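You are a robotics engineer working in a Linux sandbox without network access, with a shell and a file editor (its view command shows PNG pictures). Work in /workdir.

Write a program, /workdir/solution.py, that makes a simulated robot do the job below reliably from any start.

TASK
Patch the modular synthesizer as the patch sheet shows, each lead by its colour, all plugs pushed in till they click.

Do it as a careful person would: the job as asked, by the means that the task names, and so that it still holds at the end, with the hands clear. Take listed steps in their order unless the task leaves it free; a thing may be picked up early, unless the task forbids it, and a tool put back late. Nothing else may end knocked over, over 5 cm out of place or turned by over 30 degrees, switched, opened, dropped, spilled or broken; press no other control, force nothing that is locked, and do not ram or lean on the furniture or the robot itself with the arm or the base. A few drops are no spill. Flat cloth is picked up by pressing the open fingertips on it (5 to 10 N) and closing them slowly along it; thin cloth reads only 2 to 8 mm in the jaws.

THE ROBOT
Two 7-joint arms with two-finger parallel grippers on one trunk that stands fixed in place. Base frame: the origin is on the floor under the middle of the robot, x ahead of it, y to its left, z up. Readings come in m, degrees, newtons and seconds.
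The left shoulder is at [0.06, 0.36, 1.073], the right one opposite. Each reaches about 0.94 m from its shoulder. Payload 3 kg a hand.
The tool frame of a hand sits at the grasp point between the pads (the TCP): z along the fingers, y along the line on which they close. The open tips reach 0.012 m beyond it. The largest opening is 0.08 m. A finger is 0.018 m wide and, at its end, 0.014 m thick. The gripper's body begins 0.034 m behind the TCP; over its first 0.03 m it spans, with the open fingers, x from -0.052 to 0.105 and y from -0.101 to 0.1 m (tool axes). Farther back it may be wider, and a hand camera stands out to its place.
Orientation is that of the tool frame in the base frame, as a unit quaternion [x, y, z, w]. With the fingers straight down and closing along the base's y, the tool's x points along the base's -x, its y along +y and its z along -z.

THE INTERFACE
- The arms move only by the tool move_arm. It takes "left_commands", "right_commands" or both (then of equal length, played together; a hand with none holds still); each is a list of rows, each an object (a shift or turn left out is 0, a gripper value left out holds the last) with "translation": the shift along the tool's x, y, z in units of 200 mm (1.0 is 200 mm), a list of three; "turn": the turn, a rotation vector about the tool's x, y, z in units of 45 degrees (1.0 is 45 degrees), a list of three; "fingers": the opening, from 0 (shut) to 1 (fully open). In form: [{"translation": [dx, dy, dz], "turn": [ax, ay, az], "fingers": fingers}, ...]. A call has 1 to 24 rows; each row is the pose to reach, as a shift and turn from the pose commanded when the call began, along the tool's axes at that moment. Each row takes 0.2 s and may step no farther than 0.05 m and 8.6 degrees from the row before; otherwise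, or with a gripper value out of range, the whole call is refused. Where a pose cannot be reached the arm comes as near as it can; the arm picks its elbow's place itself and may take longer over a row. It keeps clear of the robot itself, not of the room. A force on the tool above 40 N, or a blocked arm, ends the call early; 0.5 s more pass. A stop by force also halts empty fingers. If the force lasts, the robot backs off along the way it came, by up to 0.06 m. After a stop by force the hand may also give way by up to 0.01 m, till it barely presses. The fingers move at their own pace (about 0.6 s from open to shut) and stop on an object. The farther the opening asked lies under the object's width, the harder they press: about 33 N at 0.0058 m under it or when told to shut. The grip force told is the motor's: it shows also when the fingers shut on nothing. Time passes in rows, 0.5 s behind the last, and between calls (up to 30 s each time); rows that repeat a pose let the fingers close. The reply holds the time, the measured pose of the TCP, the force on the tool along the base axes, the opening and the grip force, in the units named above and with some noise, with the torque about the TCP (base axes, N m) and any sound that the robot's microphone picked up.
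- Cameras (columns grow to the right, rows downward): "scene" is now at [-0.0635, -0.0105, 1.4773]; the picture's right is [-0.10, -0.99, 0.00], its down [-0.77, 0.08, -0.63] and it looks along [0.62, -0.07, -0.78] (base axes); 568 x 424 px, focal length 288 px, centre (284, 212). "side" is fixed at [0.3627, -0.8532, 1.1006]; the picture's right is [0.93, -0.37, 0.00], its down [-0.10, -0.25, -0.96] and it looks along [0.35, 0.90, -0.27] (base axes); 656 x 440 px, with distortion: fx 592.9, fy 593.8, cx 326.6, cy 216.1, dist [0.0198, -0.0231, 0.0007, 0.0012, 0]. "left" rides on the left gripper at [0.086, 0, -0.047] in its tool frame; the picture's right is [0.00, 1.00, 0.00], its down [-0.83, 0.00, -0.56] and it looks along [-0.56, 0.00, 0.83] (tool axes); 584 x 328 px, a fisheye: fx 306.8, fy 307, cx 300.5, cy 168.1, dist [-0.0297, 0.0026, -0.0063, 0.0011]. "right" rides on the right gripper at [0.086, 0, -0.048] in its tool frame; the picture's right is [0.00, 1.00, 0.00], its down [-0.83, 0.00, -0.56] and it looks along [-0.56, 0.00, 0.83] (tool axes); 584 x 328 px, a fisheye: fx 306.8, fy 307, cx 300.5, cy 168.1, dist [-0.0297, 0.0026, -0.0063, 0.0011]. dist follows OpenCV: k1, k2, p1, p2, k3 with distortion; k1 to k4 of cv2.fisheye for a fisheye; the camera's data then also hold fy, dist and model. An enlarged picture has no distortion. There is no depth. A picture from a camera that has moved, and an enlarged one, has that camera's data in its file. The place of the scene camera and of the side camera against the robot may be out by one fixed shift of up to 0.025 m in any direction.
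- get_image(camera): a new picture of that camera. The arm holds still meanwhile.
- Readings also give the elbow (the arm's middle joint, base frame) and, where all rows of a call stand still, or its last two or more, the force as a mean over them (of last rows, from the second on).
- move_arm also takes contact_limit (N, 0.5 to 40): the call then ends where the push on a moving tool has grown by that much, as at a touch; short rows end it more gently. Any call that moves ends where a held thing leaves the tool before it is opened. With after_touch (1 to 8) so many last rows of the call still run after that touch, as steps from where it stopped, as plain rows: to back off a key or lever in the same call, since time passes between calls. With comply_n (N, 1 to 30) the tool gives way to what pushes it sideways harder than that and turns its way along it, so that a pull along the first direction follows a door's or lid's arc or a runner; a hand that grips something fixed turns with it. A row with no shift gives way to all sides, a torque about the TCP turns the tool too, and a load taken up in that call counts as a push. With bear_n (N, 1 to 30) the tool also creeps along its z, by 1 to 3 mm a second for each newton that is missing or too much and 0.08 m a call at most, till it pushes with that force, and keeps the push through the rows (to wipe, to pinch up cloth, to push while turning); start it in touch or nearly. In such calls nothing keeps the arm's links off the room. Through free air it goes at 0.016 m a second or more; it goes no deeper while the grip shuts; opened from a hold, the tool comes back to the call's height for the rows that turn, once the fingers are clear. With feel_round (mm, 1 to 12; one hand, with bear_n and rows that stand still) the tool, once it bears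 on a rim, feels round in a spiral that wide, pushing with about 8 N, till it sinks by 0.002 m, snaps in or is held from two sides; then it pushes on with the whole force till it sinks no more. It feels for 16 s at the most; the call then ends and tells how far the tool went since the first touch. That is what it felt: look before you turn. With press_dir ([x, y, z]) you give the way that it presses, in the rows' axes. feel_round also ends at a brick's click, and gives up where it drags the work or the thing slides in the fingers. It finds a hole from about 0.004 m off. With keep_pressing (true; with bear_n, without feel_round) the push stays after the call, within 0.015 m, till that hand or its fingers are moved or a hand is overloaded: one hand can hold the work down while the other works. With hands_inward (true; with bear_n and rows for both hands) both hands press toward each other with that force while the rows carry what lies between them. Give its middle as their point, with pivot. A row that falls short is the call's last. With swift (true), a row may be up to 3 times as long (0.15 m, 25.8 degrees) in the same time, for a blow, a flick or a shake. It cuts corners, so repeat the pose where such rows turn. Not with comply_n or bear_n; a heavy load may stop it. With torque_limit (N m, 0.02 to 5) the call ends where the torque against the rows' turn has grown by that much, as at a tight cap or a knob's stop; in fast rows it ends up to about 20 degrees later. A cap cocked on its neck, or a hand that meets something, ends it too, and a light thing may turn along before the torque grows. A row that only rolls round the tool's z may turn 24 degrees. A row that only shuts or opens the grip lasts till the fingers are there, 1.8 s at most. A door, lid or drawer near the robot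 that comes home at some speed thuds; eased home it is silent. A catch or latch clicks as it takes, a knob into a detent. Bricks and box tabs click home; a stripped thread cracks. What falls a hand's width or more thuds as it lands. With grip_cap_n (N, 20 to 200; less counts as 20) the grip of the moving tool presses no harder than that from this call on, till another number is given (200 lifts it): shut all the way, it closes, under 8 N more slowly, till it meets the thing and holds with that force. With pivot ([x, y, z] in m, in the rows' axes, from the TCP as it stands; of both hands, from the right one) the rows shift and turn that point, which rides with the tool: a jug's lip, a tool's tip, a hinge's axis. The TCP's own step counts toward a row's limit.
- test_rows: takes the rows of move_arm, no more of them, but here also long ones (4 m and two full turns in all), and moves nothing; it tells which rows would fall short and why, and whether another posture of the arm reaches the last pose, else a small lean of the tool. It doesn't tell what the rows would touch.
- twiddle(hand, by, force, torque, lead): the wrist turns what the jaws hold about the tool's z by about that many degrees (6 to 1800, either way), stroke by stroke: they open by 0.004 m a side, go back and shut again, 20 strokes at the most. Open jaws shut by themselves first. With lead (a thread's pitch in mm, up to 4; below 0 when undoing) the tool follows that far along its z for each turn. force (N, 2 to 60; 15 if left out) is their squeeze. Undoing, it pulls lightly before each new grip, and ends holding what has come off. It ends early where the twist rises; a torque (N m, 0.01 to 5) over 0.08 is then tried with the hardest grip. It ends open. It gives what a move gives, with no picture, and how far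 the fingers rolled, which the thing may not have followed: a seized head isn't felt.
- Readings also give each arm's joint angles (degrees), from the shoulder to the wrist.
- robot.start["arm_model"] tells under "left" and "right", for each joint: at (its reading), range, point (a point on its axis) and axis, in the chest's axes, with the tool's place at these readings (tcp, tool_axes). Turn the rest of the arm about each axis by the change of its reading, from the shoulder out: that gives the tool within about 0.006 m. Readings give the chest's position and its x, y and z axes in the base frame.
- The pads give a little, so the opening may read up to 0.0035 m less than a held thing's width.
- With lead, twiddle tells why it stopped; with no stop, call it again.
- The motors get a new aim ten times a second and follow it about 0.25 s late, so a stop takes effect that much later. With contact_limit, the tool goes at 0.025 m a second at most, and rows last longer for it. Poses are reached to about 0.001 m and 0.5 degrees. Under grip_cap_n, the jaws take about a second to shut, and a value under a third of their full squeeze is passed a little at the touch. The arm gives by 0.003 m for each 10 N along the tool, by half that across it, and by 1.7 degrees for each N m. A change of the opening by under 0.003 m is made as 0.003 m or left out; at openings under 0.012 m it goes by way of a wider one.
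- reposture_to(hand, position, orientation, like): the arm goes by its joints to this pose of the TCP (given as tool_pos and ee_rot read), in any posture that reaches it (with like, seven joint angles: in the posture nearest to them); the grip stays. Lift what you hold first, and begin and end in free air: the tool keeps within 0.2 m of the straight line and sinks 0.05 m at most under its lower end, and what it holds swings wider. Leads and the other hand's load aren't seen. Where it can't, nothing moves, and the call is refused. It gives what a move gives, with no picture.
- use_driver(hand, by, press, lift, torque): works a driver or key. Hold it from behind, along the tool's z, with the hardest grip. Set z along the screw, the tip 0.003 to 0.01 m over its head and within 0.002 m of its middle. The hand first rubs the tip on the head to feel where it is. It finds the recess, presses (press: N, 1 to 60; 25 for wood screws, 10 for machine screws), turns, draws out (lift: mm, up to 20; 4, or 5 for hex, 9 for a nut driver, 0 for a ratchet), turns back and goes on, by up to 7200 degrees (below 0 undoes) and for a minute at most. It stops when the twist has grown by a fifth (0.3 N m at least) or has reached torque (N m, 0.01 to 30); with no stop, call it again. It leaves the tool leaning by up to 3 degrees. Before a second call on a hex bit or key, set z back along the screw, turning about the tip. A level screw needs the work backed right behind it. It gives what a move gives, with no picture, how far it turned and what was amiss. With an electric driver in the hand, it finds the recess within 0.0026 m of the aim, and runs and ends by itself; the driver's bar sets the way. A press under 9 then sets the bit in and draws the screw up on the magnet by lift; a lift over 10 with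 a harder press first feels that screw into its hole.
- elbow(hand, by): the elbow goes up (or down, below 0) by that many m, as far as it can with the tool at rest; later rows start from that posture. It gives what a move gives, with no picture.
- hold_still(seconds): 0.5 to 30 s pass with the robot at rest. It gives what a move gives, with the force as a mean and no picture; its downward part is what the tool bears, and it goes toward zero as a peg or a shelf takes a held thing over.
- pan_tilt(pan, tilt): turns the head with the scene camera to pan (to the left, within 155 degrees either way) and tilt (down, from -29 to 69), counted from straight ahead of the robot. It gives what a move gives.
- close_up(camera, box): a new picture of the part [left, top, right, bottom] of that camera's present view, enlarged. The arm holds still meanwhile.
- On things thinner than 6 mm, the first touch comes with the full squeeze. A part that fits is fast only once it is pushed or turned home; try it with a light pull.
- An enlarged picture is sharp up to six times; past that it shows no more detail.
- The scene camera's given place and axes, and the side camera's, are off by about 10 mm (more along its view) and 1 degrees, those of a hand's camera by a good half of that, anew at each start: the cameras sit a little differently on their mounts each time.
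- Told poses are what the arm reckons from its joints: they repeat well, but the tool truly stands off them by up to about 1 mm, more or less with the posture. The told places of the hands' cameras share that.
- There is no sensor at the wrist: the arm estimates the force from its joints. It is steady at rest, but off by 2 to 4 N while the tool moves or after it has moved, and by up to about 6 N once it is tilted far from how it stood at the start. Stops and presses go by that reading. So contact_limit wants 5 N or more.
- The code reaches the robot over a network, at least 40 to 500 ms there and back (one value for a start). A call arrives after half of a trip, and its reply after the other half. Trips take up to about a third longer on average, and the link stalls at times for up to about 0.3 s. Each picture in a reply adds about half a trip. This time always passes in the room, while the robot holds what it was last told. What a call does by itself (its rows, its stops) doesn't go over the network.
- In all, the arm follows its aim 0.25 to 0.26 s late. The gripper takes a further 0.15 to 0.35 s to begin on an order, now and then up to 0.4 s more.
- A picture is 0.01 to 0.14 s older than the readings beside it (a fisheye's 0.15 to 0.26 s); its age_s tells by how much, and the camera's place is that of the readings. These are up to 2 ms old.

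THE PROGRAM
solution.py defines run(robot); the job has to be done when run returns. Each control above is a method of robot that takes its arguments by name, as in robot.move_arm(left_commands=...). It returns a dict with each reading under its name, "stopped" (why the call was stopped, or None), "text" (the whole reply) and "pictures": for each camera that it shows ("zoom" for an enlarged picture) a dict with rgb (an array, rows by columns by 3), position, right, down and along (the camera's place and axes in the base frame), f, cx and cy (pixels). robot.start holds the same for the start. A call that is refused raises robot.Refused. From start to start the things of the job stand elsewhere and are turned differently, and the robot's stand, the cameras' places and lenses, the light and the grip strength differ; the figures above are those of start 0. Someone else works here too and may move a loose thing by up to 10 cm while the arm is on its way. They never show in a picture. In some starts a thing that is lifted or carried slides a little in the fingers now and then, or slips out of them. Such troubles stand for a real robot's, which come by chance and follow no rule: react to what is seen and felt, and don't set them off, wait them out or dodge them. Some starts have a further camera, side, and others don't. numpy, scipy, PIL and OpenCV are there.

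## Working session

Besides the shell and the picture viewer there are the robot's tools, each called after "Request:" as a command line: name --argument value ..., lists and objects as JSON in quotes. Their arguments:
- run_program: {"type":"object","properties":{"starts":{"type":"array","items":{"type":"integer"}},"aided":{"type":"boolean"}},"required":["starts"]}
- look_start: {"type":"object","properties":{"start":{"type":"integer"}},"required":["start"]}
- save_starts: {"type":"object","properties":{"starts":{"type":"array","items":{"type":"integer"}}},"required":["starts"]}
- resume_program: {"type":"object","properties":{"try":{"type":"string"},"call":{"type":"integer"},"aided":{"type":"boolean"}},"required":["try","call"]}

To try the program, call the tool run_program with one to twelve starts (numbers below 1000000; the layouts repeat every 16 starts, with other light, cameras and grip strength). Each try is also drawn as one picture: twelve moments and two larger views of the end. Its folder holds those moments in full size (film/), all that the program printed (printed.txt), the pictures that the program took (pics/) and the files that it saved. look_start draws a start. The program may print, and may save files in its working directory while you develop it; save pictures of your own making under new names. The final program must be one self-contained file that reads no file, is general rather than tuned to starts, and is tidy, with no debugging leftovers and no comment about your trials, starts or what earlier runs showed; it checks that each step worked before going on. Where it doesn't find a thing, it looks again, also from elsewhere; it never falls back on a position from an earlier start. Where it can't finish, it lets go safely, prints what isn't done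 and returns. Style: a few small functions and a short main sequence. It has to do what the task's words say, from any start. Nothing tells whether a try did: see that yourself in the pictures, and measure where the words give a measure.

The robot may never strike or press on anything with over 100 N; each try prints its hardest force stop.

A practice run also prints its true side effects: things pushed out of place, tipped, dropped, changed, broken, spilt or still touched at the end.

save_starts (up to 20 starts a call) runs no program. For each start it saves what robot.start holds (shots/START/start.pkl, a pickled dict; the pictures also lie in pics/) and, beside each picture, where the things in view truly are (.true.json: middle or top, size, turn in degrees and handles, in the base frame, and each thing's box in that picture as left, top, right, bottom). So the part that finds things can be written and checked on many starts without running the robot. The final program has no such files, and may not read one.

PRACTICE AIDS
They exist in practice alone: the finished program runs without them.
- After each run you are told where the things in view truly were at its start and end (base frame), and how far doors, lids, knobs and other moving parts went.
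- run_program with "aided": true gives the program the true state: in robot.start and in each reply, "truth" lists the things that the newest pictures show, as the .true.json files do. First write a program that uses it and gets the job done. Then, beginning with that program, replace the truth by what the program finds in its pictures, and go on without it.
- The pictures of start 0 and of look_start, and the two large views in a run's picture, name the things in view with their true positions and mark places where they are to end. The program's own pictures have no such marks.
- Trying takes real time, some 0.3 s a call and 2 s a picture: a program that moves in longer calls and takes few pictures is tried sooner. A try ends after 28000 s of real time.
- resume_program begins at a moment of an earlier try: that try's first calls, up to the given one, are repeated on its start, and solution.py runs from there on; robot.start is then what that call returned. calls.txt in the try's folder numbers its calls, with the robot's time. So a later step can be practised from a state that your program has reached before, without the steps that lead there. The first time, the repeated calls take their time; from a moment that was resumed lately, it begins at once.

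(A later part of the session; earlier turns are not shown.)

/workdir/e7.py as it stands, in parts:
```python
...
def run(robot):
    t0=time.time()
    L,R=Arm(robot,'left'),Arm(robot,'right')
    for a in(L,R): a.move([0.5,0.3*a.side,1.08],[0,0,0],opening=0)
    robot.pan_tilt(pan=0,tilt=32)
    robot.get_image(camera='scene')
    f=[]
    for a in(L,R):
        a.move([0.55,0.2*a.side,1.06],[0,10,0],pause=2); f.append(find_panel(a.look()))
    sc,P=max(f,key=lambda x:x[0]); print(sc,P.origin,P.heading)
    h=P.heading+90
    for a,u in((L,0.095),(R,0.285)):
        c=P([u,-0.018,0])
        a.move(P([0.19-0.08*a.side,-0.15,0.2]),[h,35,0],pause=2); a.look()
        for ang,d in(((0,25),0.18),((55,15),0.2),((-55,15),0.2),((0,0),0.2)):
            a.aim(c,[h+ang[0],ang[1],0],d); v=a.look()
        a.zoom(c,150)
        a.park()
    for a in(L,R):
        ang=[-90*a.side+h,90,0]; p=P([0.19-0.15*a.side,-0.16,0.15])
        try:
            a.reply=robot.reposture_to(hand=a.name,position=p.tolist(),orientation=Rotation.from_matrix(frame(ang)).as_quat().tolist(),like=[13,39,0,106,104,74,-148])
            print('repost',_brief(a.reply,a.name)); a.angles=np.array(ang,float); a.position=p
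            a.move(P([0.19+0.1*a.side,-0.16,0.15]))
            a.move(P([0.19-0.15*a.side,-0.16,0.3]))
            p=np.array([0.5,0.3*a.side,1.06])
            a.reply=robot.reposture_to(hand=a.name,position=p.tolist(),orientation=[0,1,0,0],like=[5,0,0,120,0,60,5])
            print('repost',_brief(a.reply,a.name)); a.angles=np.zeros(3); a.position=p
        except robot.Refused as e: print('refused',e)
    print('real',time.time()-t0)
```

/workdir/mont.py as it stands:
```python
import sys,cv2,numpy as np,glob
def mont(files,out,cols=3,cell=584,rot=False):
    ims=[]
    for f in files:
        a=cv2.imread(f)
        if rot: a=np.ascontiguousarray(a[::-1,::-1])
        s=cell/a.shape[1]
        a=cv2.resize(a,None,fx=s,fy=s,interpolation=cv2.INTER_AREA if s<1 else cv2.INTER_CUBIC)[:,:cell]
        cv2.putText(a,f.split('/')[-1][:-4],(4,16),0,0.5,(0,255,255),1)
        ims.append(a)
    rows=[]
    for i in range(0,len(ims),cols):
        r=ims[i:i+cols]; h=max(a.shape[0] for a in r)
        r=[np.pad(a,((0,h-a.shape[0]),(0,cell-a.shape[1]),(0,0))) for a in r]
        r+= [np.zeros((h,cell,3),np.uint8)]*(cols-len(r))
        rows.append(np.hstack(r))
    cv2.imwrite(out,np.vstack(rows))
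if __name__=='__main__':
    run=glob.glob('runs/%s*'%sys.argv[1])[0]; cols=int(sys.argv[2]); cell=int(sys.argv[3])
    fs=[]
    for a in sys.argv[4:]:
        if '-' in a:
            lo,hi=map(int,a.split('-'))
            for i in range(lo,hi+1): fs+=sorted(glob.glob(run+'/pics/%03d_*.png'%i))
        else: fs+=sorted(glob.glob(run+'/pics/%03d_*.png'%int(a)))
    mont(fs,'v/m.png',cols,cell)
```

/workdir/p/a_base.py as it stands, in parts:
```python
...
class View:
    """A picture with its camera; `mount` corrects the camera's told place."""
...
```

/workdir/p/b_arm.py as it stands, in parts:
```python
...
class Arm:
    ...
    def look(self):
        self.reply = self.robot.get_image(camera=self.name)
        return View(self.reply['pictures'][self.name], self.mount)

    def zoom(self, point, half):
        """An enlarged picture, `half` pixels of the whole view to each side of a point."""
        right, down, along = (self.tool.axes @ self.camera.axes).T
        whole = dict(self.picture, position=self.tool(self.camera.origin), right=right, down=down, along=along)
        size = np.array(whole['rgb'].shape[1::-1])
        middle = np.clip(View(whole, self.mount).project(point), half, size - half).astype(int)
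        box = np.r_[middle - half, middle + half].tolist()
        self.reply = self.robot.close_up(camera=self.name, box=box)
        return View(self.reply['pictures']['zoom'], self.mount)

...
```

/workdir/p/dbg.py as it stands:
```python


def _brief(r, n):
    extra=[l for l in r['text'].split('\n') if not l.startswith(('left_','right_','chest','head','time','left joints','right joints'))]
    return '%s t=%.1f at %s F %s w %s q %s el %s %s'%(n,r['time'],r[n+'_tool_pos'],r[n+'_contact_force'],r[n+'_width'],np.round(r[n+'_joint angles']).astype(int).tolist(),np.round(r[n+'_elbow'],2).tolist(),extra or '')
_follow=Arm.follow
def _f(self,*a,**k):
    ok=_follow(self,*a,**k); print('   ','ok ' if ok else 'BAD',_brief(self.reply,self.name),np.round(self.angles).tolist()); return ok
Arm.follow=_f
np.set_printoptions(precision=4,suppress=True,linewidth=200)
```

Request:
run_program --starts '[0,2,4,5,9,12]'

```text
start 0: the program crashed; ended at 25 s after 18 calls; force stops 0; side effects: none; picture: runs/009_start0/film.png
truly, at the start (base frame, m): yellow patch lead middle [0.679, 0.228, 0.743]; yellow plug middle [0.656, 0.135, 0.745], turned -68.0 degrees; yellow plug middle [0.617, 0.155, 0.745], turned -167.0 degrees; green patch lead middle [0.573, -0.277, 0.743]; green plug middle [0.593, -0.183, 0.745], turned 15.0 degrees; green plug middle [0.633, -0.202, 0.745], turned 5.0 degrees; red patch lead middle [0.886, 0.368, 0.743]; red plug middle [0.891, 0.272, 0.745], turned -150.0 degrees; red plug middle [0.847, 0.28, 0.745], turned -150.0 degrees; blue patch lead middle [0.638, 0.398, 0.743]; blue plug middle [0.67, 0.308, 0.745], turned -134.0 degrees; blue plug middle [0.626, 0.303, 0.745], turned -34.0 degrees; orange patch lead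 middle [0.663, -0.365, 0.743]; orange plug middle [0.606, -0.288, 0.745], turned 62.0 degrees; orange plug middle [0.645, -0.27, 0.745], turned 64.0 degrees; purple patch lead middle [0.635, -0.101, 0.743]
truly, at the end (base frame, m): yellow patch lead middle [0.679, 0.228, 0.743]; yellow plug middle [0.656, 0.135, 0.745], turned -68.0 degrees; yellow plug middle [0.617, 0.155, 0.745], turned -167.0 degrees; green patch lead middle [0.573, -0.277, 0.743]; green plug middle [0.593, -0.183, 0.745], turned 15.0 degrees; green plug middle [0.633, -0.202, 0.745], turned 5.0 degrees; red patch lead middle [0.886, 0.368, 0.743]; red plug middle [0.891, 0.272, 0.745], turned -150.0 degrees; red plug middle [0.847, 0.28, 0.745], turned -150.0 degrees; blue patch lead middle [0.638, 0.398, 0.743]; blue plug middle [0.67, 0.308, 0.745], turned -134.0 degrees; blue plug middle [0.626, 0.303, 0.745], turned -34.0 degrees; orange patch lead middle [0.663, -0.365, 0.743]; orange plug middle [0.606, -0.288, 0.745], turned 62.0 degrees; orange plug middle [0.645, -0.27, 0.745], turned 64.0 degrees; purple patch lead middle [0.635, -0.101, 0.743]
    ok  left t=1.8 at [0.4994, 0.3001, 1.0801] F [1.4, -2.7, -0.4] w 0.0 q [7, -18, 1, 137, 0, 61, 7] el [0.04, 0.36, 1.4]  [0.0, 0.0, 0.0]
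    ok  right t=3.4 at [0.5001, -0.2999, 1.0799] F [1.1, 1.6, 0.0] w 0.0 q [4, -18, 3, 137, 1, 61, 7] el [0.04, -0.36, 1.4]  [0.0, 0.0, 0.0]
    ok  left t=6.8 at [0.5501, 0.2004, 1.0602] F [1.4, -2.2, -0.4] w 0.0 q [10, -9, 8, 134, -2, 46, 20] el [0.09, 0.34, 1.4]  [0.0, 10.0, 0.0]
    ok  right t=9.5 at [0.5499, -0.1993, 1.0606] F [0.8, 2.3, 1.0] w 0.0 q [8, -9, 11, 134, -2, 46, 20] el [0.09, -0.34, 1.4]  [0.0, 10.0, 0.0]
0.8950889706611633 [0.7857 0.1894 0.794 ] -86.0
    ok  left t=12.6 at [0.6437, 0.0693, 0.9934] F [-0.5, -1.8, -3.1] w 0.0 q [18, 14, 9, 120, -54, 24, 76] el [0.21, 0.3, 1.36]  [4.0, 35.0, 0.0]
    ok  left t=14.8 at [0.7181, 0.0902, 0.8799] F [1.2, -1.3, 0.1] w 0.0 q [12, 36, 11, 104, -43, 24, 61] el [0.3, 0.29, 1.28]  [4.0, 25.0, 0.0]
    ok  left t=17.7 at [0.7456, 0.0454, 0.9022] F [2.2, -1.0, 0.6] w 0.0 q [23, 48, 6, 72, -23, 61, 98] el [0.32, 0.24, 1.22]  [59.0, 15.0, 0.0]
    ok  left t=22.1 at [0.7391, 0.1375, 0.9029] F [0.2, -1.0, -1.0] w 0.0 q [-17, 42, 39, 98, -26, 38, -20] el [0.32, 0.39, 1.26]  [-51.0, 15.0, 0.0]
    ok  left t=25.1 at [0.7483, 0.0918, 0.9134] F [2.8, -0.8, -2.1] w 0.0 q [4, 46, 24, 76, -20, 61, 35] el [0.34, 0.31, 1.24]  [4.0, 0.0, 0.0]
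Traceback (most recent call last):
  File "solution.py", line 262, in run
    a.zoom(c,150)
    ~~~~~~^^^^^^^
  File "solution.py", line 221, in zoom
    right, down, along = (self.tool.axes @ self.camera.axes).T
                          ^^^^^^^^^
  File "solution.py", line 147, in tool
    return Pose(self.reply[self.name + '_tool_pos'],
                ~~~~~~~~~~^^^^^^^^^^^^^^^^^^^^^^^^^
KeyError: 'left_tool_pos'

start 2: the program crashed; ended at 22 s after 18 calls; force stops 0; side effects: none; picture: runs/009_start2/film.png
truly, at the start (base frame, m): yellow patch lead middle [0.634, 0.444, 0.743]; yellow plug middle [0.674, 0.356, 0.745], turned -95.0 degrees; yellow plug middle [0.631, 0.348, 0.745], turned -129.0 degrees; green patch lead middle [0.749, -0.243, 0.743]; green plug middle [0.739, -0.148, 0.745], turned 33.0 degrees; green plug middle [0.783, -0.154, 0.745], turned 133.0 degrees; red patch lead middle [0.757, 0.528, 0.743]; red plug middle [0.799, 0.442, 0.745], turned -128.0 degrees; red plug middle [0.756, 0.433, 0.745], turned -128.0 degrees; blue patch lead middle [0.667, 0.532, 0.743]; blue plug middle [0.691, 0.439, 0.745], turned -139.0 degrees; blue plug middle [0.646, 0.439, 0.746], turned 90.0 degrees; orange patch lead middle [0.678, -0.239, 0.743]; orange plug middle [0.632, -0.155, 0.745], turned 155.0 degrees; orange plug middle [0.674, -0.144, 0.745], turned 55.0 degrees; purple patch lead middle [0.629, 0.176, 0.743]
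truly, at the end (base frame, m): yellow patch lead middle [0.634, 0.444, 0.743]; yellow plug middle [0.674, 0.356, 0.745], turned -95.0 degrees; yellow plug middle [0.631, 0.348, 0.745], turned -129.0 degrees; green patch lead middle [0.749, -0.243, 0.743]; green plug middle [0.739, -0.148, 0.745], turned 33.0 degrees; green plug middle [0.783, -0.154, 0.745], turned 133.0 degrees; red patch lead middle [0.757, 0.528, 0.743]; red plug middle [0.799, 0.442, 0.745], turned -128.0 degrees; red plug middle [0.756, 0.433, 0.745], turned -128.0 degrees; blue patch lead middle [0.667, 0.532, 0.743]; blue plug middle [0.691, 0.439, 0.745], turned -139.0 degrees; blue plug middle [0.646, 0.439, 0.746], turned 90.0 degrees; orange patch lead middle [0.678, -0.239, 0.743]; orange plug middle [0.632, -0.155, 0.745], turned 155.0 degrees; orange plug middle [0.674, -0.144, 0.745], turned 55.0 degrees; purple patch lead middle [0.629, 0.176, 0.743]
    ok  left t=1.0 at [0.5002, 0.3, 1.0798] F [-1.0, -0.3, -2.6] w 0.0 q [3, -18, 4, 137, 2, 61, 6] el [0.04, 0.35, 1.4]  [0.0, 0.0, 0.0]
    ok  right t=2.6 at [0.5, -0.3002, 1.0796] F [-1.0, -1.1, 1.0] w 0.0 q [12, -18, -4, 137, -2, 61, 9] el [0.04, -0.37, 1.4]  [0.0, 0.0, 0.0]
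    ok  left t=5.5 at [0.5497, 0.2001, 1.0599] F [-1.0, 0.9, 0.1] w 0.0 q [6, -9, 12, 134, -2, 46, 20] el [0.09, 0.34, 1.4]  [0.0, 10.0, 0.0]
    ok  right t=7.9 at [0.5503, -0.2, 1.0603] F [-0.3, -1.6, 1.9] w 0.0 q [16, -9, 3, 134, -4, 46, 21] el [0.09, -0.35, 1.4]  [0.0, 10.0, 0.0]
0.9330930709838867 [0.7912 0.3224 0.794 ] -92.0
    ok  left t=10.5 at [0.6373, 0.218, 0.9941] F [-0.8, -1.3, -0.6] w 0.0 q [3, 6, 7, 135, -47, 7, 52] el [0.18, 0.35, 1.38]  [-2.0, 35.0, 0.0]
    ok  left t=12.4 at [0.7126, 0.2296, 0.8804] F [0.5, -0.1, -1.1] w 0.0 q [-2, 30, 11, 117, -38, 12, 40] el [0.29, 0.35, 1.31]  [-2.0, 25.0, 0.0]
    ok  left t=15.0 at [0.736, 0.183, 0.9016] F [-1.0, 0.7, -0.6] w 0.0 q [15, 35, 2, 95, -22, 46, 84] el [0.3, 0.29, 1.28]  [53.0, 15.0, 0.0]
    ok  left t=19.2 at [0.7394, 0.2752, 0.9022] F [-1.0, -1.2, -0.5] w 0.0 q [-29, 38, 38, 103, -17, 37, -43] el [0.3, 0.44, 1.28]  [-57.0, 15.0, 0.0]
    ok  left t=21.8 at [0.7439, 0.229, 0.9125] F [0.4, -0.3, -0.5] w 0.0 q [-8, 38, 22, 91, -16, 55, 18] el [0.32, 0.36, 1.28]  [-2.0, 0.0, 0.0]
Traceback (most recent call last):
  File "solution.py", line 262, in run
    a.zoom(c,150)
    ~~~~~~^^^^^^^
  File "solution.py", line 221, in zoom
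    right, down, along = (self.tool.axes @ self.camera.axes).T
                          ^^^^^^^^^
  File "solution.py", line 147, in tool
    return Pose(self.reply[self.name + '_tool_pos'],
                ~~~~~~~~~~^^^^^^^^^^^^^^^^^^^^^^^^^
KeyError: 'left_tool_pos'

start 4: the program crashed; ended at 29 s after 18 calls; force stops 0; side effects: none; picture: runs/009_start4/film.png
truly, at the start (base frame, m): yellow patch lead middle [0.714, 0.351, 0.743]; yellow plug middle [0.719, 0.255, 0.745], turned -51.0 degrees; yellow plug middle [0.675, 0.263, 0.745], turned -150.0 degrees; green patch lead middle [0.57, -0.333, 0.744]; green plug middle [0.6, -0.242, 0.745], turned 4.0 degrees; green plug middle [0.637, -0.266, 0.745], turned 3.0 degrees; red patch lead middle [0.823, 0.316, 0.743]; red plug middle [0.849, 0.224, 0.745], turned -137.0 degrees; red plug middle [0.805, 0.222, 0.745], turned -137.0 degrees; blue patch lead middle [0.566, 0.244, 0.743]; blue plug middle [0.584, 0.151, 0.745], turned -142.0 degrees; blue plug middle [0.54, 0.153, 0.745], turned -43.0 degrees; orange patch lead middle [0.596, -0.437, 0.743]; orange plug middle [0.584, -0.341, 0.745], turned 113.0 degrees; orange plug middle [0.628, -0.346, 0.745], turned 33.0 degrees; purple patch lead middle [0.638, -0.178, 0.743]
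truly, at the end (base frame, m): yellow patch lead middle [0.714, 0.351, 0.743]; yellow plug middle [0.719, 0.255, 0.745], turned -51.0 degrees; yellow plug middle [0.675, 0.263, 0.745], turned -150.0 degrees; green patch lead middle [0.57, -0.333, 0.744]; green plug middle [0.6, -0.242, 0.745], turned 4.0 degrees; green plug middle [0.637, -0.266, 0.745], turned 3.0 degrees; red patch lead middle [0.823, 0.316, 0.743]; red plug middle [0.849, 0.224, 0.745], turned -137.0 degrees; red plug middle [0.805, 0.222, 0.745], turned -137.0 degrees; blue patch lead middle [0.566, 0.244, 0.743]; blue plug middle [0.584, 0.151, 0.745], turned -142.0 degrees; blue plug middle [0.54, 0.153, 0.745], turned -43.0 degrees; orange patch lead middle [0.596, -0.437, 0.743]; orange plug middle [0.584, -0.341, 0.745], turned 113.0 degrees; orange plug middle [0.628, -0.346, 0.745], turned 33.0 degrees; purple patch lead middle [0.638, -0.178, 0.743]
    ok  left t=1.9 at [0.4993, 0.3007, 1.0799] F [-0.1, -0.5, -0.2] w 0.0 q [9, -18, -1, 137, 0, 61, 8] el [0.04, 0.36, 1.4]  [0.0, 0.0, 0.0]
    ok  right t=3.9 at [0.5004, -0.2999, 1.0804] F [1.3, -0.4, -0.6] w 0.0 q [2, -18, 6, 137, 2, 61, 6] el [0.04, -0.35, 1.4]  [0.0, 0.0, 0.0]
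    ok  left t=7.6 at [0.55, 0.1997, 1.0602] F [0.9, -0.4, -0.5] w 0.0 q [12, -9, 7, 134, -3, 46, 21] el [0.09, 0.34, 1.4]  [0.0, 10.0, 0.0]
    ok  right t=10.6 at [0.5501, -0.1999, 1.0599] F [0.1, -0.8, -0.8] w 0.0 q [5, -9, 14, 134, -1, 46, 19] el [0.09, -0.34, 1.4]  [0.0, 10.0, 0.0]
0.8893038630485535 [0.7954 0.1093 0.794 ] -92.0
    ok  left t=14.2 at [0.6414, 0.004, 0.9942] F [-1.6, -0.8, 0.4] w 0.0 q [25, 19, 7, 114, -50, 24, 71] el [0.22, 0.28, 1.35]  [-2.0, 35.0, 0.0]
    ok  left t=16.7 at [0.7171, 0.0173, 0.8804] F [-0.9, 0.1, 0.1] w 0.0 q [18, 40, 11, 96, -40, 26, 56] el [0.31, 0.26, 1.26]  [-2.0, 25.0, 0.0]
    ok  left t=20.6 at [0.7397, -0.0294, 0.9018] F [-0.8, -0.3, 2.0] w 0.0 q [19, 58, 25, 57, -39, 71, 100] el [0.34, 0.23, 1.17]  [53.0, 15.0, 0.0]
    ok  left t=25.3 at [0.7437, 0.0623, 0.9019] F [0.7, -0.3, 1.3] w 0.0 q [-18, 55, 52, 87, -44, 47, -13] el [0.35, 0.39, 1.21]  [-57.0, 15.0, 0.0]
    ok  left t=28.6 at [0.7478, 0.0155, 0.9128] F [1.0, -0.1, 1.4] w 0.0 q [4, 58, 40, 62, -35, 71, 39] el [0.36, 0.29, 1.18]  [-2.0, 0.0, 0.0]
Traceback (most recent call last):
  File "solution.py", line 262, in run
    a.zoom(c,150)
    ~~~~~~^^^^^^^
  File "solution.py", line 221, in zoom
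    right, down, along = (self.tool.axes @ self.camera.axes).T
                          ^^^^^^^^^
  File "solution.py", line 147, in tool
    return Pose(self.reply[self.name + '_tool_pos'],
                ~~~~~~~~~~^^^^^^^^^^^^^^^^^^^^^^^^^
KeyError: 'left_tool_pos'

start 5: the program crashed; ended at 22 s after 18 calls; force stops 0; side effects: none; picture: runs/009_start5/film.png
truly, at the start (base frame, m): yellow patch lead middle [0.674, 0.384, 0.743]; yellow plug middle [0.723, 0.302, 0.745], turned -22.0 degrees; yellow plug middle [0.681, 0.289, 0.745], turned -122.0 degrees; green patch lead middle [0.75, -0.395, 0.743]; green plug middle [0.679, -0.331, 0.745], turned 75.0 degrees; green plug middle [0.715, -0.306, 0.745], turned 175.0 degrees; red patch lead middle [0.853, 0.4, 0.743]; red plug middle [0.861, 0.305, 0.745], turned -149.0 degrees; red plug middle [0.817, 0.311, 0.745], turned -148.0 degrees; blue patch lead middle [0.549, 0.313, 0.743]; blue plug middle [0.622, 0.252, 0.745], turned -103.0 degrees; blue plug middle [0.587, 0.225, 0.745], turned -3.0 degrees; orange patch lead middle [0.586, -0.301, 0.743]; orange plug middle [0.583, -0.205, 0.745], turned 135.0 degrees; orange plug middle [0.626, -0.214, 0.745], turned 29.0 degrees; purple patch lead middle [0.594, -0.121, 0.743]
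truly, at the end (base frame, m): yellow patch lead middle [0.674, 0.384, 0.743]; yellow plug middle [0.723, 0.302, 0.745], turned -22.0 degrees; yellow plug middle [0.681, 0.289, 0.745], turned -122.0 degrees; green patch lead middle [0.75, -0.395, 0.743]; green plug middle [0.679, -0.331, 0.745], turned 75.0 degrees; green plug middle [0.715, -0.306, 0.745], turned 175.0 degrees; red patch lead middle [0.853, 0.4, 0.743]; red plug middle [0.861, 0.305, 0.745], turned -149.0 degrees; red plug middle [0.817, 0.311, 0.745], turned -148.0 degrees; blue patch lead middle [0.549, 0.313, 0.743]; blue plug middle [0.622, 0.252, 0.745], turned -103.0 degrees; blue plug middle [0.587, 0.225, 0.745], turned -3.0 degrees; orange patch lead middle [0.586, -0.301, 0.743]; orange plug middle [0.583, -0.205, 0.745], turned 135.0 degrees; orange plug middle [0.626, -0.214, 0.745], turned 29.0 degrees; purple patch lead middle [0.594, -0.121, 0.743]
    ok  left t=1.4 at [0.5003, 0.3002, 1.0808] F [0.1, -2.5, -0.3] w 0.0 q [11, -18, -4, 137, -1, 61, 8] el [0.04, 0.37, 1.4]  [0.0, 0.0, 0.0]
    ok  right t=2.8 at [0.5006, -0.3002, 1.0793] F [0.8, -0.6, -1.0] w 0.0 q [2, -18, 6, 137, 2, 61, 6] el [0.04, -0.35, 1.4]  [0.0, 0.0, 0.0]
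    ok  left t=5.7 at [0.5504, 0.1998, 1.0604] F [-1.0, -0.3, 0.0] w 0.0 q [15, -9, 4, 134, -4, 46, 21] el [0.09, 0.35, 1.4]  [0.0, 10.0, 0.0]
    ok  right t=8.1 at [0.5494, -0.1997, 1.0599] F [0.5, -0.3, 0.3] w 0.0 q [5, -10, 13, 134, -1, 46, 19] el [0.08, -0.34, 1.4]  [0.0, 10.0, 0.0]
0.9231469035148621 [0.7249 0.1809 0.794 ] -82.0
    ok  left t=10.8 at [0.5919, 0.0511, 0.9939] F [-0.6, -0.2, -0.1] w 0.0 q [20, 10, 11, 125, -56, 28, 86] el [0.18, 0.3, 1.37]  [8.0, 35.0, 0.0]
    ok  left t=12.7 at [0.6644, 0.0767, 0.8803] F [-1.0, -0.9, 0.8] w 0.0 q [15, 30, 10, 112, -49, 24, 74] el [0.28, 0.29, 1.31]  [8.0, 25.0, 0.0]
    ok  left t=15.3 at [0.6948, 0.0344, 0.9023] F [-0.2, 0.0, -0.3] w 0.0 q [24, 41, 9, 84, -24, 59, 106] el [0.3, 0.24, 1.26]  [63.0, 15.0, 0.0]
    ok  left t=19.4 at [0.6819, 0.1253, 0.9026] F [-0.3, -0.8, 0.8] w 0.0 q [-19, 34, 40, 111, -26, 30, -12] el [0.3, 0.38, 1.3]  [-47.0, 15.0, 0.0]
    ok  left t=22.0 at [0.6942, 0.0807, 0.9136] F [-0.6, -0.4, 0.4] w 0.0 q [2, 38, 27, 91, -20, 55, 43] el [0.31, 0.31, 1.28]  [8.0, 0.0, 0.0]
Traceback (most recent call last):
  File "solution.py", line 262, in run
    a.zoom(c,150)
    ~~~~~~^^^^^^^
  File "solution.py", line 221, in zoom
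    right, down, along = (self.tool.axes @ self.camera.axes).T
                          ^^^^^^^^^
  File "solution.py", line 147, in tool
    return Pose(self.reply[self.name + '_tool_pos'],
                ~~~~~~~~~~^^^^^^^^^^^^^^^^^^^^^^^^^
KeyError: 'left_tool_pos'

start 9: the program crashed; ended at 26 s after 18 calls; force stops 0; side effects: none; picture: runs/009_start9/film.png
truly, at the start (base frame, m): yellow patch lead middle [0.713, 0.365, 0.743]; yellow plug middle [0.69, 0.272, 0.745], turned -68.0 degrees; yellow plug middle [0.651, 0.292, 0.745], turned -171.0 degrees; green patch lead middle [0.637, -0.193, 0.743]; green plug middle [0.576, -0.119, 0.745], turned 67.0 degrees; green plug middle [0.615, -0.1, 0.745], turned 171.0 degrees; red patch lead middle [0.795, 0.474, 0.743]; red plug middle [0.842, 0.391, 0.745], turned -124.0 degrees; red plug middle [0.799, 0.378, 0.745], turned -124.0 degrees; blue patch lead middle [0.682, 0.455, 0.743]; blue plug middle [0.714, 0.364, 0.746], turned 96.0 degrees; blue plug middle [0.67, 0.36, 0.745], turned -12.0 degrees; orange patch lead middle [0.687, -0.294, 0.743]; orange plug middle [0.614, -0.231, 0.745], turned 177.0 degrees; orange plug middle [0.651, -0.207, 0.746], turned -61.0 degrees; purple patch lead middle [0.704, -0.039, 0.743]
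truly, at the end (base frame, m): yellow patch lead middle [0.713, 0.365, 0.743]; yellow plug middle [0.69, 0.272, 0.745], turned -68.0 degrees; yellow plug middle [0.651, 0.292, 0.745], turned -171.0 degrees; green patch lead middle [0.637, -0.193, 0.743]; green plug middle [0.576, -0.119, 0.745], turned 67.0 degrees; green plug middle [0.615, -0.1, 0.745], turned 171.0 degrees; red patch lead middle [0.795, 0.474, 0.743]; red plug middle [0.842, 0.391, 0.745], turned -124.0 degrees; red plug middle [0.799, 0.378, 0.745], turned -124.0 degrees; blue patch lead middle [0.682, 0.455, 0.743]; blue plug middle [0.714, 0.364, 0.746], turned 96.0 degrees; blue plug middle [0.67, 0.36, 0.745], turned -12.0 degrees; orange patch lead middle [0.687, -0.294, 0.743]; orange plug middle [0.614, -0.231, 0.745], turned 177.0 degrees; orange plug middle [0.651, -0.207, 0.746], turned -61.0 degrees; purple patch lead middle [0.704, -0.039, 0.743]
    ok  left t=1.5 at [0.5001, 0.2996, 1.08] F [1.5, 0.1, 0.4] w 0.0 q [6, -18, 2, 137, 1, 61, 7] el [0.04, 0.36, 1.4]  [0.0, 0.0, 0.0]
    ok  right t=3.2 at [0.5002, -0.3001, 1.08] F [-0.5, -0.4, 0.7] w 0.0 q [5, -18, 3, 137, 1, 61, 7] el [0.04, -0.36, 1.4]  [0.0, 0.0, 0.0]
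    ok  left t=6.7 at [0.55, 0.1999, 1.0599] F [0.8, -0.1, 1.6] w 0.0 q [9, -9, 10, 134, -2, 46, 21] el [0.09, 0.34, 1.4]  [0.0, 10.0, 0.0]
    ok  right t=9.4 at [0.55, -0.1995, 1.0595] F [0.0, -1.1, 1.6] w 0.0 q [8, -9, 11, 133, -2, 46, 20] el [0.09, -0.34, 1.4]  [0.0, 10.0, 0.0]
0.8894623517990112 [0.7965 0.2547 0.794 ] -89.99999999999999
    ok  left t=12.4 at [0.6465, 0.145, 0.994] F [0.7, 0.2, -0.1] w 0.0 q [11, 10, 7, 127, -51, 14, 64] el [0.19, 0.33, 1.37]  [0.0, 35.0, 0.0]
    ok  left t=14.8 at [0.721, 0.1603, 0.88] F [0.9, 0.3, 1.0] w 0.0 q [6, 33, 10, 110, -41, 17, 50] el [0.3, 0.32, 1.3]  [0.0, 25.0, 0.0]
    ok  left t=17.9 at [0.7466, 0.1146, 0.9021] F [0.3, 0.5, 0.0] w 0.0 q [19, 41, 4, 84, -22, 54, 90] el [0.31, 0.26, 1.26]  [55.0, 15.0, 0.0]
    ok  left t=22.4 at [0.7468, 0.206, 0.9028] F [0.5, 0.8, 1.1] w 0.0 q [-23, 41, 39, 99, -22, 38, -33] el [0.32, 0.41, 1.27]  [-55.0, 15.0, 0.0]
    ok  left t=25.6 at [0.7525, 0.1595, 0.9127] F [1.5, -0.1, 1.1] w 0.0 q [-2, 43, 24, 83, -18, 58, 26] el [0.33, 0.34, 1.25]  [0.0, 0.0, 0.0]
Traceback (most recent call last):
  File "solution.py", line 262, in run
    a.zoom(c,150)
    ~~~~~~^^^^^^^
  File "solution.py", line 221, in zoom
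    right, down, along = (self.tool.axes @ self.camera.axes).T
                          ^^^^^^^^^
  File "solution.py", line 147, in tool
    return Pose(self.reply[self.name + '_tool_pos'],
                ~~~~~~~~~~^^^^^^^^^^^^^^^^^^^^^^^^^
KeyError: 'left_tool_pos'

start 12: the program crashed; ended at 24 s after 18 calls; force stops 0; side effects: none; picture: runs/009_start12/film.png
truly, at the start (base frame, m): yellow patch lead middle [0.745, 0.433, 0.744]; yellow plug middle [0.734, 0.339, 0.746], turned 41.0 degrees; yellow plug middle [0.693, 0.35, 0.745], turned -41.0 degrees; green patch lead middle [0.721, -0.383, 0.744]; green plug middle [0.701, -0.289, 0.746], turned -130.0 degrees; green plug middle [0.744, -0.29, 0.745], turned 170.0 degrees; red patch lead middle [0.79, 0.461, 0.744]; red plug middle [0.818, 0.364, 0.745], turned -165.0 degrees; red plug middle [0.778, 0.372, 0.745], turned -159.0 degrees; blue patch lead middle [0.603, 0.395, 0.743]; blue plug middle [0.624, 0.302, 0.745], turned -141.0 degrees; blue plug middle [0.58, 0.302, 0.745], turned -41.0 degrees; orange patch lead middle [0.689, -0.373, 0.743]; orange plug middle [0.612, -0.316, 0.745], turned 177.0 degrees; orange plug middle [0.645, -0.287, 0.745], turned -178.0 degrees; purple patch lead middle [0.596, 0.013, 0.743]
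truly, at the end (base frame, m): yellow patch lead middle [0.745, 0.433, 0.744]; yellow plug middle [0.734, 0.339, 0.746], turned 41.0 degrees; yellow plug middle [0.693, 0.35, 0.745], turned -41.0 degrees; green patch lead middle [0.721, -0.383, 0.744]; green plug middle [0.701, -0.289, 0.746], turned -130.0 degrees; green plug middle [0.744, -0.29, 0.745], turned 170.0 degrees; red patch lead middle [0.79, 0.461, 0.744]; red plug middle [0.818, 0.364, 0.745], turned -165.0 degrees; red plug middle [0.778, 0.372, 0.745], turned -159.0 degrees; blue patch lead middle [0.603, 0.395, 0.743]; blue plug middle [0.624, 0.302, 0.745], turned -141.0 degrees; blue plug middle [0.58, 0.302, 0.745], turned -41.0 degrees; orange patch lead middle [0.689, -0.373, 0.743]; orange plug middle [0.612, -0.316, 0.745], turned 177.0 degrees; orange plug middle [0.645, -0.287, 0.745], turned -178.0 degrees; purple patch lead middle [0.596, 0.013, 0.743]
    ok  left t=1.3 at [0.4999, 0.3004, 1.0805] F [0.3, 0.9, 0.6] w 0.0 q [3, -18, 5, 137, 2, 61, 7] el [0.04, 0.35, 1.4]  [0.0, 0.0, 0.0]
    ok  right t=2.9 at [0.5001, -0.3001, 1.0796] F [-0.4, 0.3, 0.7] w 0.0 q [6, -18, 1, 137, 0, 61, 7] el [0.04, -0.36, 1.4]  [0.0, 0.0, 0.0]
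    ok  left t=6.0 at [0.5494, 0.2, 1.0599] F [-0.8, 1.1, 1.0] w 0.0 q [6, -10, 13, 134, -2, 46, 20] el [0.08, 0.34, 1.4]  [0.0, 10.0, 0.0]
    ok  right t=8.5 at [0.5505, -0.1998, 1.0597] F [-1.2, 0.2, 0.2] w 0.0 q [10, -9, 9, 134, -2, 46, 20] el [0.09, -0.34, 1.4]  [0.0, 10.0, 0.0]
0.9207555055618286 [0.7774 0.2346 0.794 ] -96.00000000000001
    ok  left t=11.3 at [0.6167, 0.1411, 0.994] F [-0.1, 1.6, 0.7] w 0.0 q [6, 7, 12, 133, -52, 10, 60] el [0.18, 0.33, 1.38]  [-6.0, 35.0, 0.0]
    ok  left t=13.4 at [0.6933, 0.1484, 0.8809] F [-0.1, 1.7, 0.2] w 0.0 q [5, 30, 12, 116, -41, 13, 46] el [0.28, 0.32, 1.31]  [-6.0, 25.0, 0.0]
    ok  left t=16.2 at [0.7125, 0.1006, 0.902] F [-0.2, -0.4, 0.8] w 0.0 q [20, 36, 5, 94, -23, 48, 88] el [0.29, 0.27, 1.28]  [49.0, 15.0, 0.0]
    ok  left t=20.5 at [0.7225, 0.1913, 0.9026] F [0.6, 1.6, 0.0] w 0.0 q [-25, 39, 41, 104, -21, 37, -37] el [0.31, 0.41, 1.28]  [-61.0, 15.0, 0.0]
    ok  left t=23.3 at [0.7243, 0.1445, 0.9134] F [0.7, -0.8, 0.7] w 0.0 q [-2, 39, 25, 90, -19, 56, 23] el [0.32, 0.34, 1.27]  [-6.0, 0.0, 0.0]
Traceback (most recent call last):
  File "solution.py", line 262, in run
    a.zoom(c,150)
    ~~~~~~^^^^^^^
  File "solution.py", line 221, in zoom
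    right, down, along = (self.tool.axes @ self.camera.axes).T
                          ^^^^^^^^^
  File "solution.py", line 147, in tool
    return Pose(self.reply[self.name + '_tool_pos'],
                ~~~~~~~~~~^^^^^^^^^^^^^^^^^^^^^^^^^
KeyError: 'left_tool_pos'
```

```bash
cd /workdir; ls runs; grep -h real runs/0{09,1}*/printed.txt
```

```text
002_start0
003_start0
004_start0
005_start0
006_start0
007_start0
008_start0
009_start0
009_start12
009_start2
009_start4
009_start5
009_start9grep: runs/01*/printed.txt: No such file or directory
```

```bash
cd /workdir && python3 - <<'EOF'
s=open('p/b_arm.py').read()
s=s.replace("""        self.reply = self.robot.get_image(camera=self.name)
        return View(self.reply['pictures'][self.name], self.mount)""","""        return View(self.robot.get_image(camera=self.name)['pictures'][self.name], self.mount)""")
s=s.replace("""        self.reply = self.robot.close_up(camera=self.name, box=box)
        return View(self.reply['pictures']['zoom'], self.mount)""","""        return View(self.robot.close_up(camera=self.name, box=box)['pictures']['zoom'], self.mount)""")
open('p/b_arm.py','w').write(s)
s=open('p/dbg.py').read()
s=s.replace("def _brief","_log=open('log.txt','w')\ndef log(*a):\n    print(*a,file=_log,flush=True)\ndef _brief",1).replace("print('   ','ok '","log('   ','ok '")
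open('p/dbg.py','w').write(s)
s=open('e7.py').read()
s=s.replace("print('repost'","log('repost'").replace("print(sc","log(sc")
open('e7.py','w').write(s)
EOF
cat p/a_base.py p/b_arm.py p/dbg.py e7.py > solution.py
```

```text
(no output)
```

Request:
run_program --starts '[0,2,4,5,9,12]'

```text
start 0: the program ran to its end; ended at 74 s after 40 calls; force stops 0; side effects: none; picture: runs/010_start0/film.png
truly, at the start (base frame, m): yellow patch lead middle [0.679, 0.228, 0.743]; yellow plug middle [0.656, 0.135, 0.745], turned -68.0 degrees; yellow plug middle [0.617, 0.155, 0.745], turned -167.0 degrees; green patch lead middle [0.573, -0.277, 0.743]; green plug middle [0.593, -0.183, 0.745], turned 15.0 degrees; green plug middle [0.633, -0.202, 0.745], turned 5.0 degrees; red patch lead middle [0.886, 0.368, 0.743]; red plug middle [0.891, 0.272, 0.745], turned -150.0 degrees; red plug middle [0.847, 0.28, 0.745], turned -150.0 degrees; blue patch lead middle [0.638, 0.398, 0.743]; blue plug middle [0.67, 0.308, 0.745], turned -134.0 degrees; blue plug middle [0.626, 0.303, 0.745], turned -34.0 degrees; orange patch lead middle [0.663, -0.365, 0.743]; orange plug middle [0.606, -0.288, 0.745], turned 62.0 degrees; orange plug middle [0.645, -0.27, 0.745], turned 64.0 degrees; purple patch lead middle [0.635, -0.101, 0.743]
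truly, at the end (base frame, m): yellow patch lead middle [0.679, 0.228, 0.743]; yellow plug middle [0.656, 0.135, 0.745], turned -68.0 degrees; yellow plug middle [0.617, 0.155, 0.745], turned -167.0 degrees; green patch lead middle [0.573, -0.277, 0.743]; green plug middle [0.593, -0.183, 0.745], turned 15.0 degrees; green plug middle [0.633, -0.202, 0.745], turned 5.0 degrees; red patch lead middle [0.886, 0.368, 0.743]; red plug middle [0.891, 0.272, 0.745], turned -150.0 degrees; red plug middle [0.847, 0.28, 0.745], turned -150.0 degrees; blue patch lead middle [0.638, 0.398, 0.743]; blue plug middle [0.67, 0.308, 0.745], turned -134.0 degrees; blue plug middle [0.626, 0.303, 0.745], turned -34.0 degrees; orange patch lead middle [0.663, -0.365, 0.743]; orange plug middle [0.606, -0.288, 0.745], turned 62.0 degrees; orange plug middle [0.645, -0.27, 0.745], turned 64.0 degrees; purple patch lead middle [0.635, -0.101, 0.743]
real 29.364448308944702

start 2: the program ran to its end; ended at 70 s after 40 calls; force stops 0; side effects: none; picture: runs/010_start2/film.png
truly, at the start (base frame, m): yellow patch lead middle [0.634, 0.444, 0.743]; yellow plug middle [0.674, 0.356, 0.745], turned -95.0 degrees; yellow plug middle [0.631, 0.348, 0.745], turned -129.0 degrees; green patch lead middle [0.749, -0.243, 0.743]; green plug middle [0.739, -0.148, 0.745], turned 33.0 degrees; green plug middle [0.783, -0.154, 0.745], turned 133.0 degrees; red patch lead middle [0.757, 0.528, 0.743]; red plug middle [0.799, 0.442, 0.745], turned -128.0 degrees; red plug middle [0.756, 0.433, 0.745], turned -128.0 degrees; blue patch lead middle [0.667, 0.532, 0.743]; blue plug middle [0.691, 0.439, 0.745], turned -139.0 degrees; blue plug middle [0.646, 0.439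, 0.746], turned 90.0 degrees; orange patch lead middle [0.678, -0.239, 0.743]; orange plug middle [0.632, -0.155, 0.745], turned 155.0 degrees; orange plug middle [0.674, -0.144, 0.745], turned 55.0 degrees; purple patch lead middle [0.629, 0.176, 0.743]
truly, at the end (base frame, m): yellow patch lead middle [0.634, 0.444, 0.743]; yellow plug middle [0.674, 0.356, 0.745], turned -95.0 degrees; yellow plug middle [0.631, 0.348, 0.745], turned -129.0 degrees; green patch lead middle [0.749, -0.243, 0.743]; green plug middle [0.739, -0.148, 0.745], turned 33.0 degrees; green plug middle [0.783, -0.154, 0.745], turned 133.0 degrees; red patch lead middle [0.757, 0.528, 0.743]; red plug middle [0.799, 0.442, 0.745], turned -128.0 degrees; red plug middle [0.756, 0.433, 0.745], turned -128.0 degrees; blue patch lead middle [0.667, 0.532, 0.743]; blue plug middle [0.691, 0.439, 0.745], turned -139.0 degrees; blue plug middle [0.646, 0.439, 0.746], turned 90.0 degrees; orange patch lead middle [0.678, -0.239, 0.743]; orange plug middle [0.632, -0.155, 0.745], turned 155.0 degrees; orange plug middle [0.674, -0.144, 0.745], turned 55.0 degrees; purple patch lead middle [0.629, 0.176, 0.743]
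real 28.987690210342407

start 4: the program ran to its end; ended at 79 s after 40 calls; force stops 0; side effects: none; picture: runs/010_start4/film.png
truly, at the start (base frame, m): yellow patch lead middle [0.714, 0.351, 0.743]; yellow plug middle [0.719, 0.255, 0.745], turned -51.0 degrees; yellow plug middle [0.675, 0.263, 0.745], turned -150.0 degrees; green patch lead middle [0.57, -0.333, 0.744]; green plug middle [0.6, -0.242, 0.745], turned 4.0 degrees; green plug middle [0.637, -0.266, 0.745], turned 3.0 degrees; red patch lead middle [0.823, 0.316, 0.743]; red plug middle [0.849, 0.224, 0.745], turned -137.0 degrees; red plug middle [0.805, 0.222, 0.745], turned -137.0 degrees; blue patch lead middle [0.566, 0.244, 0.743]; blue plug middle [0.584, 0.151, 0.745], turned -142.0 degrees; blue plug middle [0.54, 0.153, 0.745], turned -43.0 degrees; orange patch lead middle [0.596, -0.437, 0.743]; orange plug middle [0.584, -0.341, 0.745], turned 113.0 degrees; orange plug middle [0.628, -0.346, 0.745], turned 33.0 degrees; purple patch lead middle [0.638, -0.178, 0.743]
truly, at the end (base frame, m): yellow patch lead middle [0.714, 0.351, 0.743]; yellow plug middle [0.719, 0.255, 0.745], turned -51.0 degrees; yellow plug middle [0.675, 0.263, 0.745], turned -150.0 degrees; green patch lead middle [0.57, -0.333, 0.744]; green plug middle [0.6, -0.242, 0.745], turned 4.0 degrees; green plug middle [0.637, -0.266, 0.745], turned 3.0 degrees; red patch lead middle [0.823, 0.316, 0.743]; red plug middle [0.849, 0.224, 0.745], turned -137.0 degrees; red plug middle [0.805, 0.222, 0.745], turned -137.0 degrees; blue patch lead middle [0.566, 0.244, 0.743]; blue plug middle [0.584, 0.151, 0.745], turned -142.0 degrees; blue plug middle [0.54, 0.153, 0.745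], turned -43.0 degrees; orange patch lead middle [0.596, -0.437, 0.743]; orange plug middle [0.584, -0.341, 0.745], turned 113.0 degrees; orange plug middle [0.628, -0.346, 0.745], turned 33.0 degrees; purple patch lead middle [0.638, -0.178, 0.743]
real 30.654391050338745

start 5: the program ran to its end; ended at 66 s after 40 calls; force stops 0; side effects: none; picture: runs/010_start5/film.png
truly, at the start (base frame, m): yellow patch lead middle [0.674, 0.384, 0.743]; yellow plug middle [0.723, 0.302, 0.745], turned -22.0 degrees; yellow plug middle [0.681, 0.289, 0.745], turned -122.0 degrees; green patch lead middle [0.75, -0.395, 0.743]; green plug middle [0.679, -0.331, 0.745], turned 75.0 degrees; green plug middle [0.715, -0.306, 0.745], turned 175.0 degrees; red patch lead middle [0.853, 0.4, 0.743]; red plug middle [0.861, 0.305, 0.745], turned -149.0 degrees; red plug middle [0.817, 0.311, 0.745], turned -148.0 degrees; blue patch lead middle [0.549, 0.313, 0.743]; blue plug middle [0.622, 0.252, 0.745], turned -103.0 degrees; blue plug middle [0.587, 0.225, 0.745], turned -3.0 degrees; orange patch lead middle [0.586, -0.301, 0.743]; orange plug middle [0.583, -0.205, 0.745], turned 135.0 degrees; orange plug middle [0.626, -0.214, 0.745], turned 29.0 degrees; purple patch lead middle [0.594, -0.121, 0.743]
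truly, at the end (base frame, m): yellow patch lead middle [0.674, 0.384, 0.743]; yellow plug middle [0.723, 0.302, 0.745], turned -22.0 degrees; yellow plug middle [0.681, 0.289, 0.745], turned -122.0 degrees; green patch lead middle [0.75, -0.395, 0.743]; green plug middle [0.679, -0.331, 0.745], turned 75.0 degrees; green plug middle [0.715, -0.306, 0.745], turned 175.0 degrees; red patch lead middle [0.853, 0.4, 0.743]; red plug middle [0.861, 0.305, 0.745], turned -149.0 degrees; red plug middle [0.817, 0.311, 0.745], turned -148.0 degrees; blue patch lead middle [0.549, 0.313, 0.743]; blue plug middle [0.622, 0.252, 0.745], turned -103.0 degrees; blue plug middle [0.587, 0.225, 0.745], turned -3.0 degrees; orange patch lead middle [0.586, -0.301, 0.743]; orange plug middle [0.583, -0.205, 0.745], turned 135.0 degrees; orange plug middle [0.626, -0.214, 0.745], turned 29.0 degrees; purple patch lead middle [0.594, -0.121, 0.743]
real 26.978713989257812

start 9: the program ran to its end; ended at 75 s after 40 calls; force stops 0; side effects: none; picture: runs/010_start9/film.png
truly, at the start (base frame, m): yellow patch lead middle [0.713, 0.365, 0.743]; yellow plug middle [0.69, 0.272, 0.745], turned -68.0 degrees; yellow plug middle [0.651, 0.292, 0.745], turned -171.0 degrees; green patch lead middle [0.637, -0.193, 0.743]; green plug middle [0.576, -0.119, 0.745], turned 67.0 degrees; green plug middle [0.615, -0.1, 0.745], turned 171.0 degrees; red patch lead middle [0.795, 0.474, 0.743]; red plug middle [0.842, 0.391, 0.745], turned -124.0 degrees; red plug middle [0.799, 0.378, 0.745], turned -124.0 degrees; blue patch lead middle [0.682, 0.455, 0.743]; blue plug middle [0.714, 0.364, 0.746], turned 96.0 degrees; blue plug middle [0.67, 0.36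, 0.745], turned -12.0 degrees; orange patch lead middle [0.687, -0.294, 0.743]; orange plug middle [0.614, -0.231, 0.745], turned 177.0 degrees; orange plug middle [0.651, -0.207, 0.746], turned -61.0 degrees; purple patch lead middle [0.704, -0.039, 0.743]
truly, at the end (base frame, m): yellow patch lead middle [0.713, 0.365, 0.743]; yellow plug middle [0.69, 0.272, 0.745], turned -68.0 degrees; yellow plug middle [0.651, 0.292, 0.745], turned -171.0 degrees; green patch lead middle [0.637, -0.193, 0.743]; green plug middle [0.576, -0.119, 0.745], turned 67.0 degrees; green plug middle [0.615, -0.1, 0.745], turned 171.0 degrees; red patch lead middle [0.795, 0.474, 0.743]; red plug middle [0.842, 0.391, 0.745], turned -124.0 degrees; red plug middle [0.799, 0.378, 0.745], turned -124.0 degrees; blue patch lead middle [0.682, 0.455, 0.743]; blue plug middle [0.714, 0.364, 0.746], turned 96.0 degrees; blue plug middle [0.67, 0.36, 0.745], turned -12.0 degrees; orange patch lead middle [0.687, -0.294, 0.743]; orange plug middle [0.614, -0.231, 0.745], turned 177.0 degrees; orange plug middle [0.651, -0.207, 0.746], turned -61.0 degrees; purple patch lead middle [0.704, -0.039, 0.743]
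real 28.943982362747192

start 12: the program ran to its end; ended at 70 s after 40 calls; force stops 0; side effects: none; picture: runs/010_start12/film.png
truly, at the start (base frame, m): yellow patch lead middle [0.745, 0.433, 0.744]; yellow plug middle [0.734, 0.339, 0.746], turned 41.0 degrees; yellow plug middle [0.693, 0.35, 0.745], turned -41.0 degrees; green patch lead middle [0.721, -0.383, 0.744]; green plug middle [0.701, -0.289, 0.746], turned -130.0 degrees; green plug middle [0.744, -0.29, 0.745], turned 170.0 degrees; red patch lead middle [0.79, 0.461, 0.744]; red plug middle [0.818, 0.364, 0.745], turned -165.0 degrees; red plug middle [0.778, 0.372, 0.745], turned -159.0 degrees; blue patch lead middle [0.603, 0.395, 0.743]; blue plug middle [0.624, 0.302, 0.745], turned -141.0 degrees; blue plug middle [0.58, 0.302, 0.745], turned -41.0 degrees; orange patch lead middle [0.689, -0.373, 0.743]; orange plug middle [0.612, -0.316, 0.745], turned 177.0 degrees; orange plug middle [0.645, -0.287, 0.745], turned -178.0 degrees; purple patch lead middle [0.596, 0.013, 0.743]
truly, at the end (base frame, m): yellow patch lead middle [0.745, 0.433, 0.744]; yellow plug middle [0.734, 0.339, 0.746], turned 41.0 degrees; yellow plug middle [0.693, 0.35, 0.745], turned -41.0 degrees; green patch lead middle [0.721, -0.383, 0.744]; green plug middle [0.701, -0.289, 0.746], turned -130.0 degrees; green plug middle [0.744, -0.29, 0.745], turned 170.0 degrees; red patch lead middle [0.79, 0.461, 0.744]; red plug middle [0.818, 0.364, 0.745], turned -165.0 degrees; red plug middle [0.778, 0.372, 0.745], turned -159.0 degrees; blue patch lead middle [0.603, 0.395, 0.743]; blue plug middle [0.624, 0.302, 0.745], turned -141.0 degrees; blue plug middle [0.58,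 0.302, 0.745], turned -41.0 degrees; orange patch lead middle [0.689, -0.373, 0.743]; orange plug middle [0.612, -0.316, 0.745], turned 177.0 degrees; orange plug middle [0.645, -0.287, 0.745], turned -178.0 degrees; purple patch lead middle [0.596, 0.013, 0.743]
real 28.578693389892578
```

```bash
cd /workdir; ls runs/010_start0 runs/010_start0/pics | tr '\n' ' '; tail -n 10 runs/010_start2/log.txt; grep -h BAD runs/010*/log.txt
```

```text
runs/010_start0: calls.txt film film.png log.txt pics printed.txt solution.py  runs/010_start0/pics: 000_left.json 000_left.png 000_right.json 000_right.png 000_scene.json 000_scene.png 000_side.json 000_side.png 004_scene.json 004_scene.png 006_left.json 006_left.png 008_right.json 008_right.png 011_left.json 011_left.png 013_left.json 013_left.png 016_left.json 016_left.png 018_left.json 018_left.png 021_left.json 021_left.png 022_zoom.json 022_zoom.png 026_right.json 026_right.png 028_right.json 028_right.png 031_right.json 031_right.png 033_right.json 033_right.png 036_right.json 036_right.png 037_zoom.json 037_zoom.png     ok  right t=40.4 at [0.7398, 0.0415, 0.9137] F [-0.8, -0.8, -1.0] w 0.0 q [37, 59, -13, 50, 12, 72, 28] el [0.32, -0.19, 1.17]  [-2.0, -0.0, 0.0]
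    ok  right t=43.9 at [0.4991, -0.3001, 1.06] F [-0.1, 0.2, 0.8] w 0.0 q [34, -19, -25, 139, -9, 58, 15] el [0.05, -0.41, 1.4]  [0.0, 0.0, 0.0]
repost left t=48.9 at [0.6301, 0.2888, 0.9447] F [-3.4, 0.2, -1.1] w 0.0 q [-13, 36, -2, 108, 77, 100, -145] el [0.31, 0.42, 1.28] 
    ok  left t=50.8 at [0.6211, 0.0383, 0.9441] F [-2.2, 0.6, 0.3] w 0.0 q [4, 35, 10, 111, 95, 80, -146] el [0.31, 0.33, 1.29]  [-92.0, 90.0, 0.0]
    ok  left t=53.0 at [0.6306, 0.2884, 1.0933] F [-2.3, -2.3, -0.4] w 0.0 q [-14, 20, -1, 111, 79, 103, -132] el [0.24, 0.41, 1.34]  [-92.0, 90.0, 0.0]
repost left t=57.0 at [0.4997, 0.3005, 1.0602] F [0.5, 0.2, -1.3] w 0.0 q [-3, -17, 10, 139, 4, 59, 5] el [0.04, 0.34, 1.4] 
repost right t=61.6 at [0.6197, -0.0112, 0.9437] F [-2.2, 1.7, 0.4] w 0.0 q [13, 34, 3, 113, 104, 79, -148] el [0.3, -0.3, 1.29] 
    ok  right t=63.5 at [0.6288, 0.2381, 0.9441] F [-2.3, 1.1, 0.4] w 0.0 q [30, 52, 11, 80, 113, 57, -142] el [0.31, -0.2, 1.2]  [88.0, 90.0, 0.0]
    ok  right t=65.7 at [0.6197, -0.0108, 1.0934] F [-3.1, 0.4, 0.0] w 0.0 q [11, 17, 6, 116, 102, 75, -134] el [0.22, -0.32, 1.35]  [88.0, 90.0, 0.0]
repost right t=69.8 at [0.5, -0.2997, 1.0602] F [-0.7, -0.1, 0.5] w 0.0 q [-3, -17, 10, 139, 4, 58, 5] el [0.04, -0.34, 1.4] 
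```

```bash
cd /workdir && python3 mont.py 010_start4 3 584 4-22 
```

```text
(no output)
```

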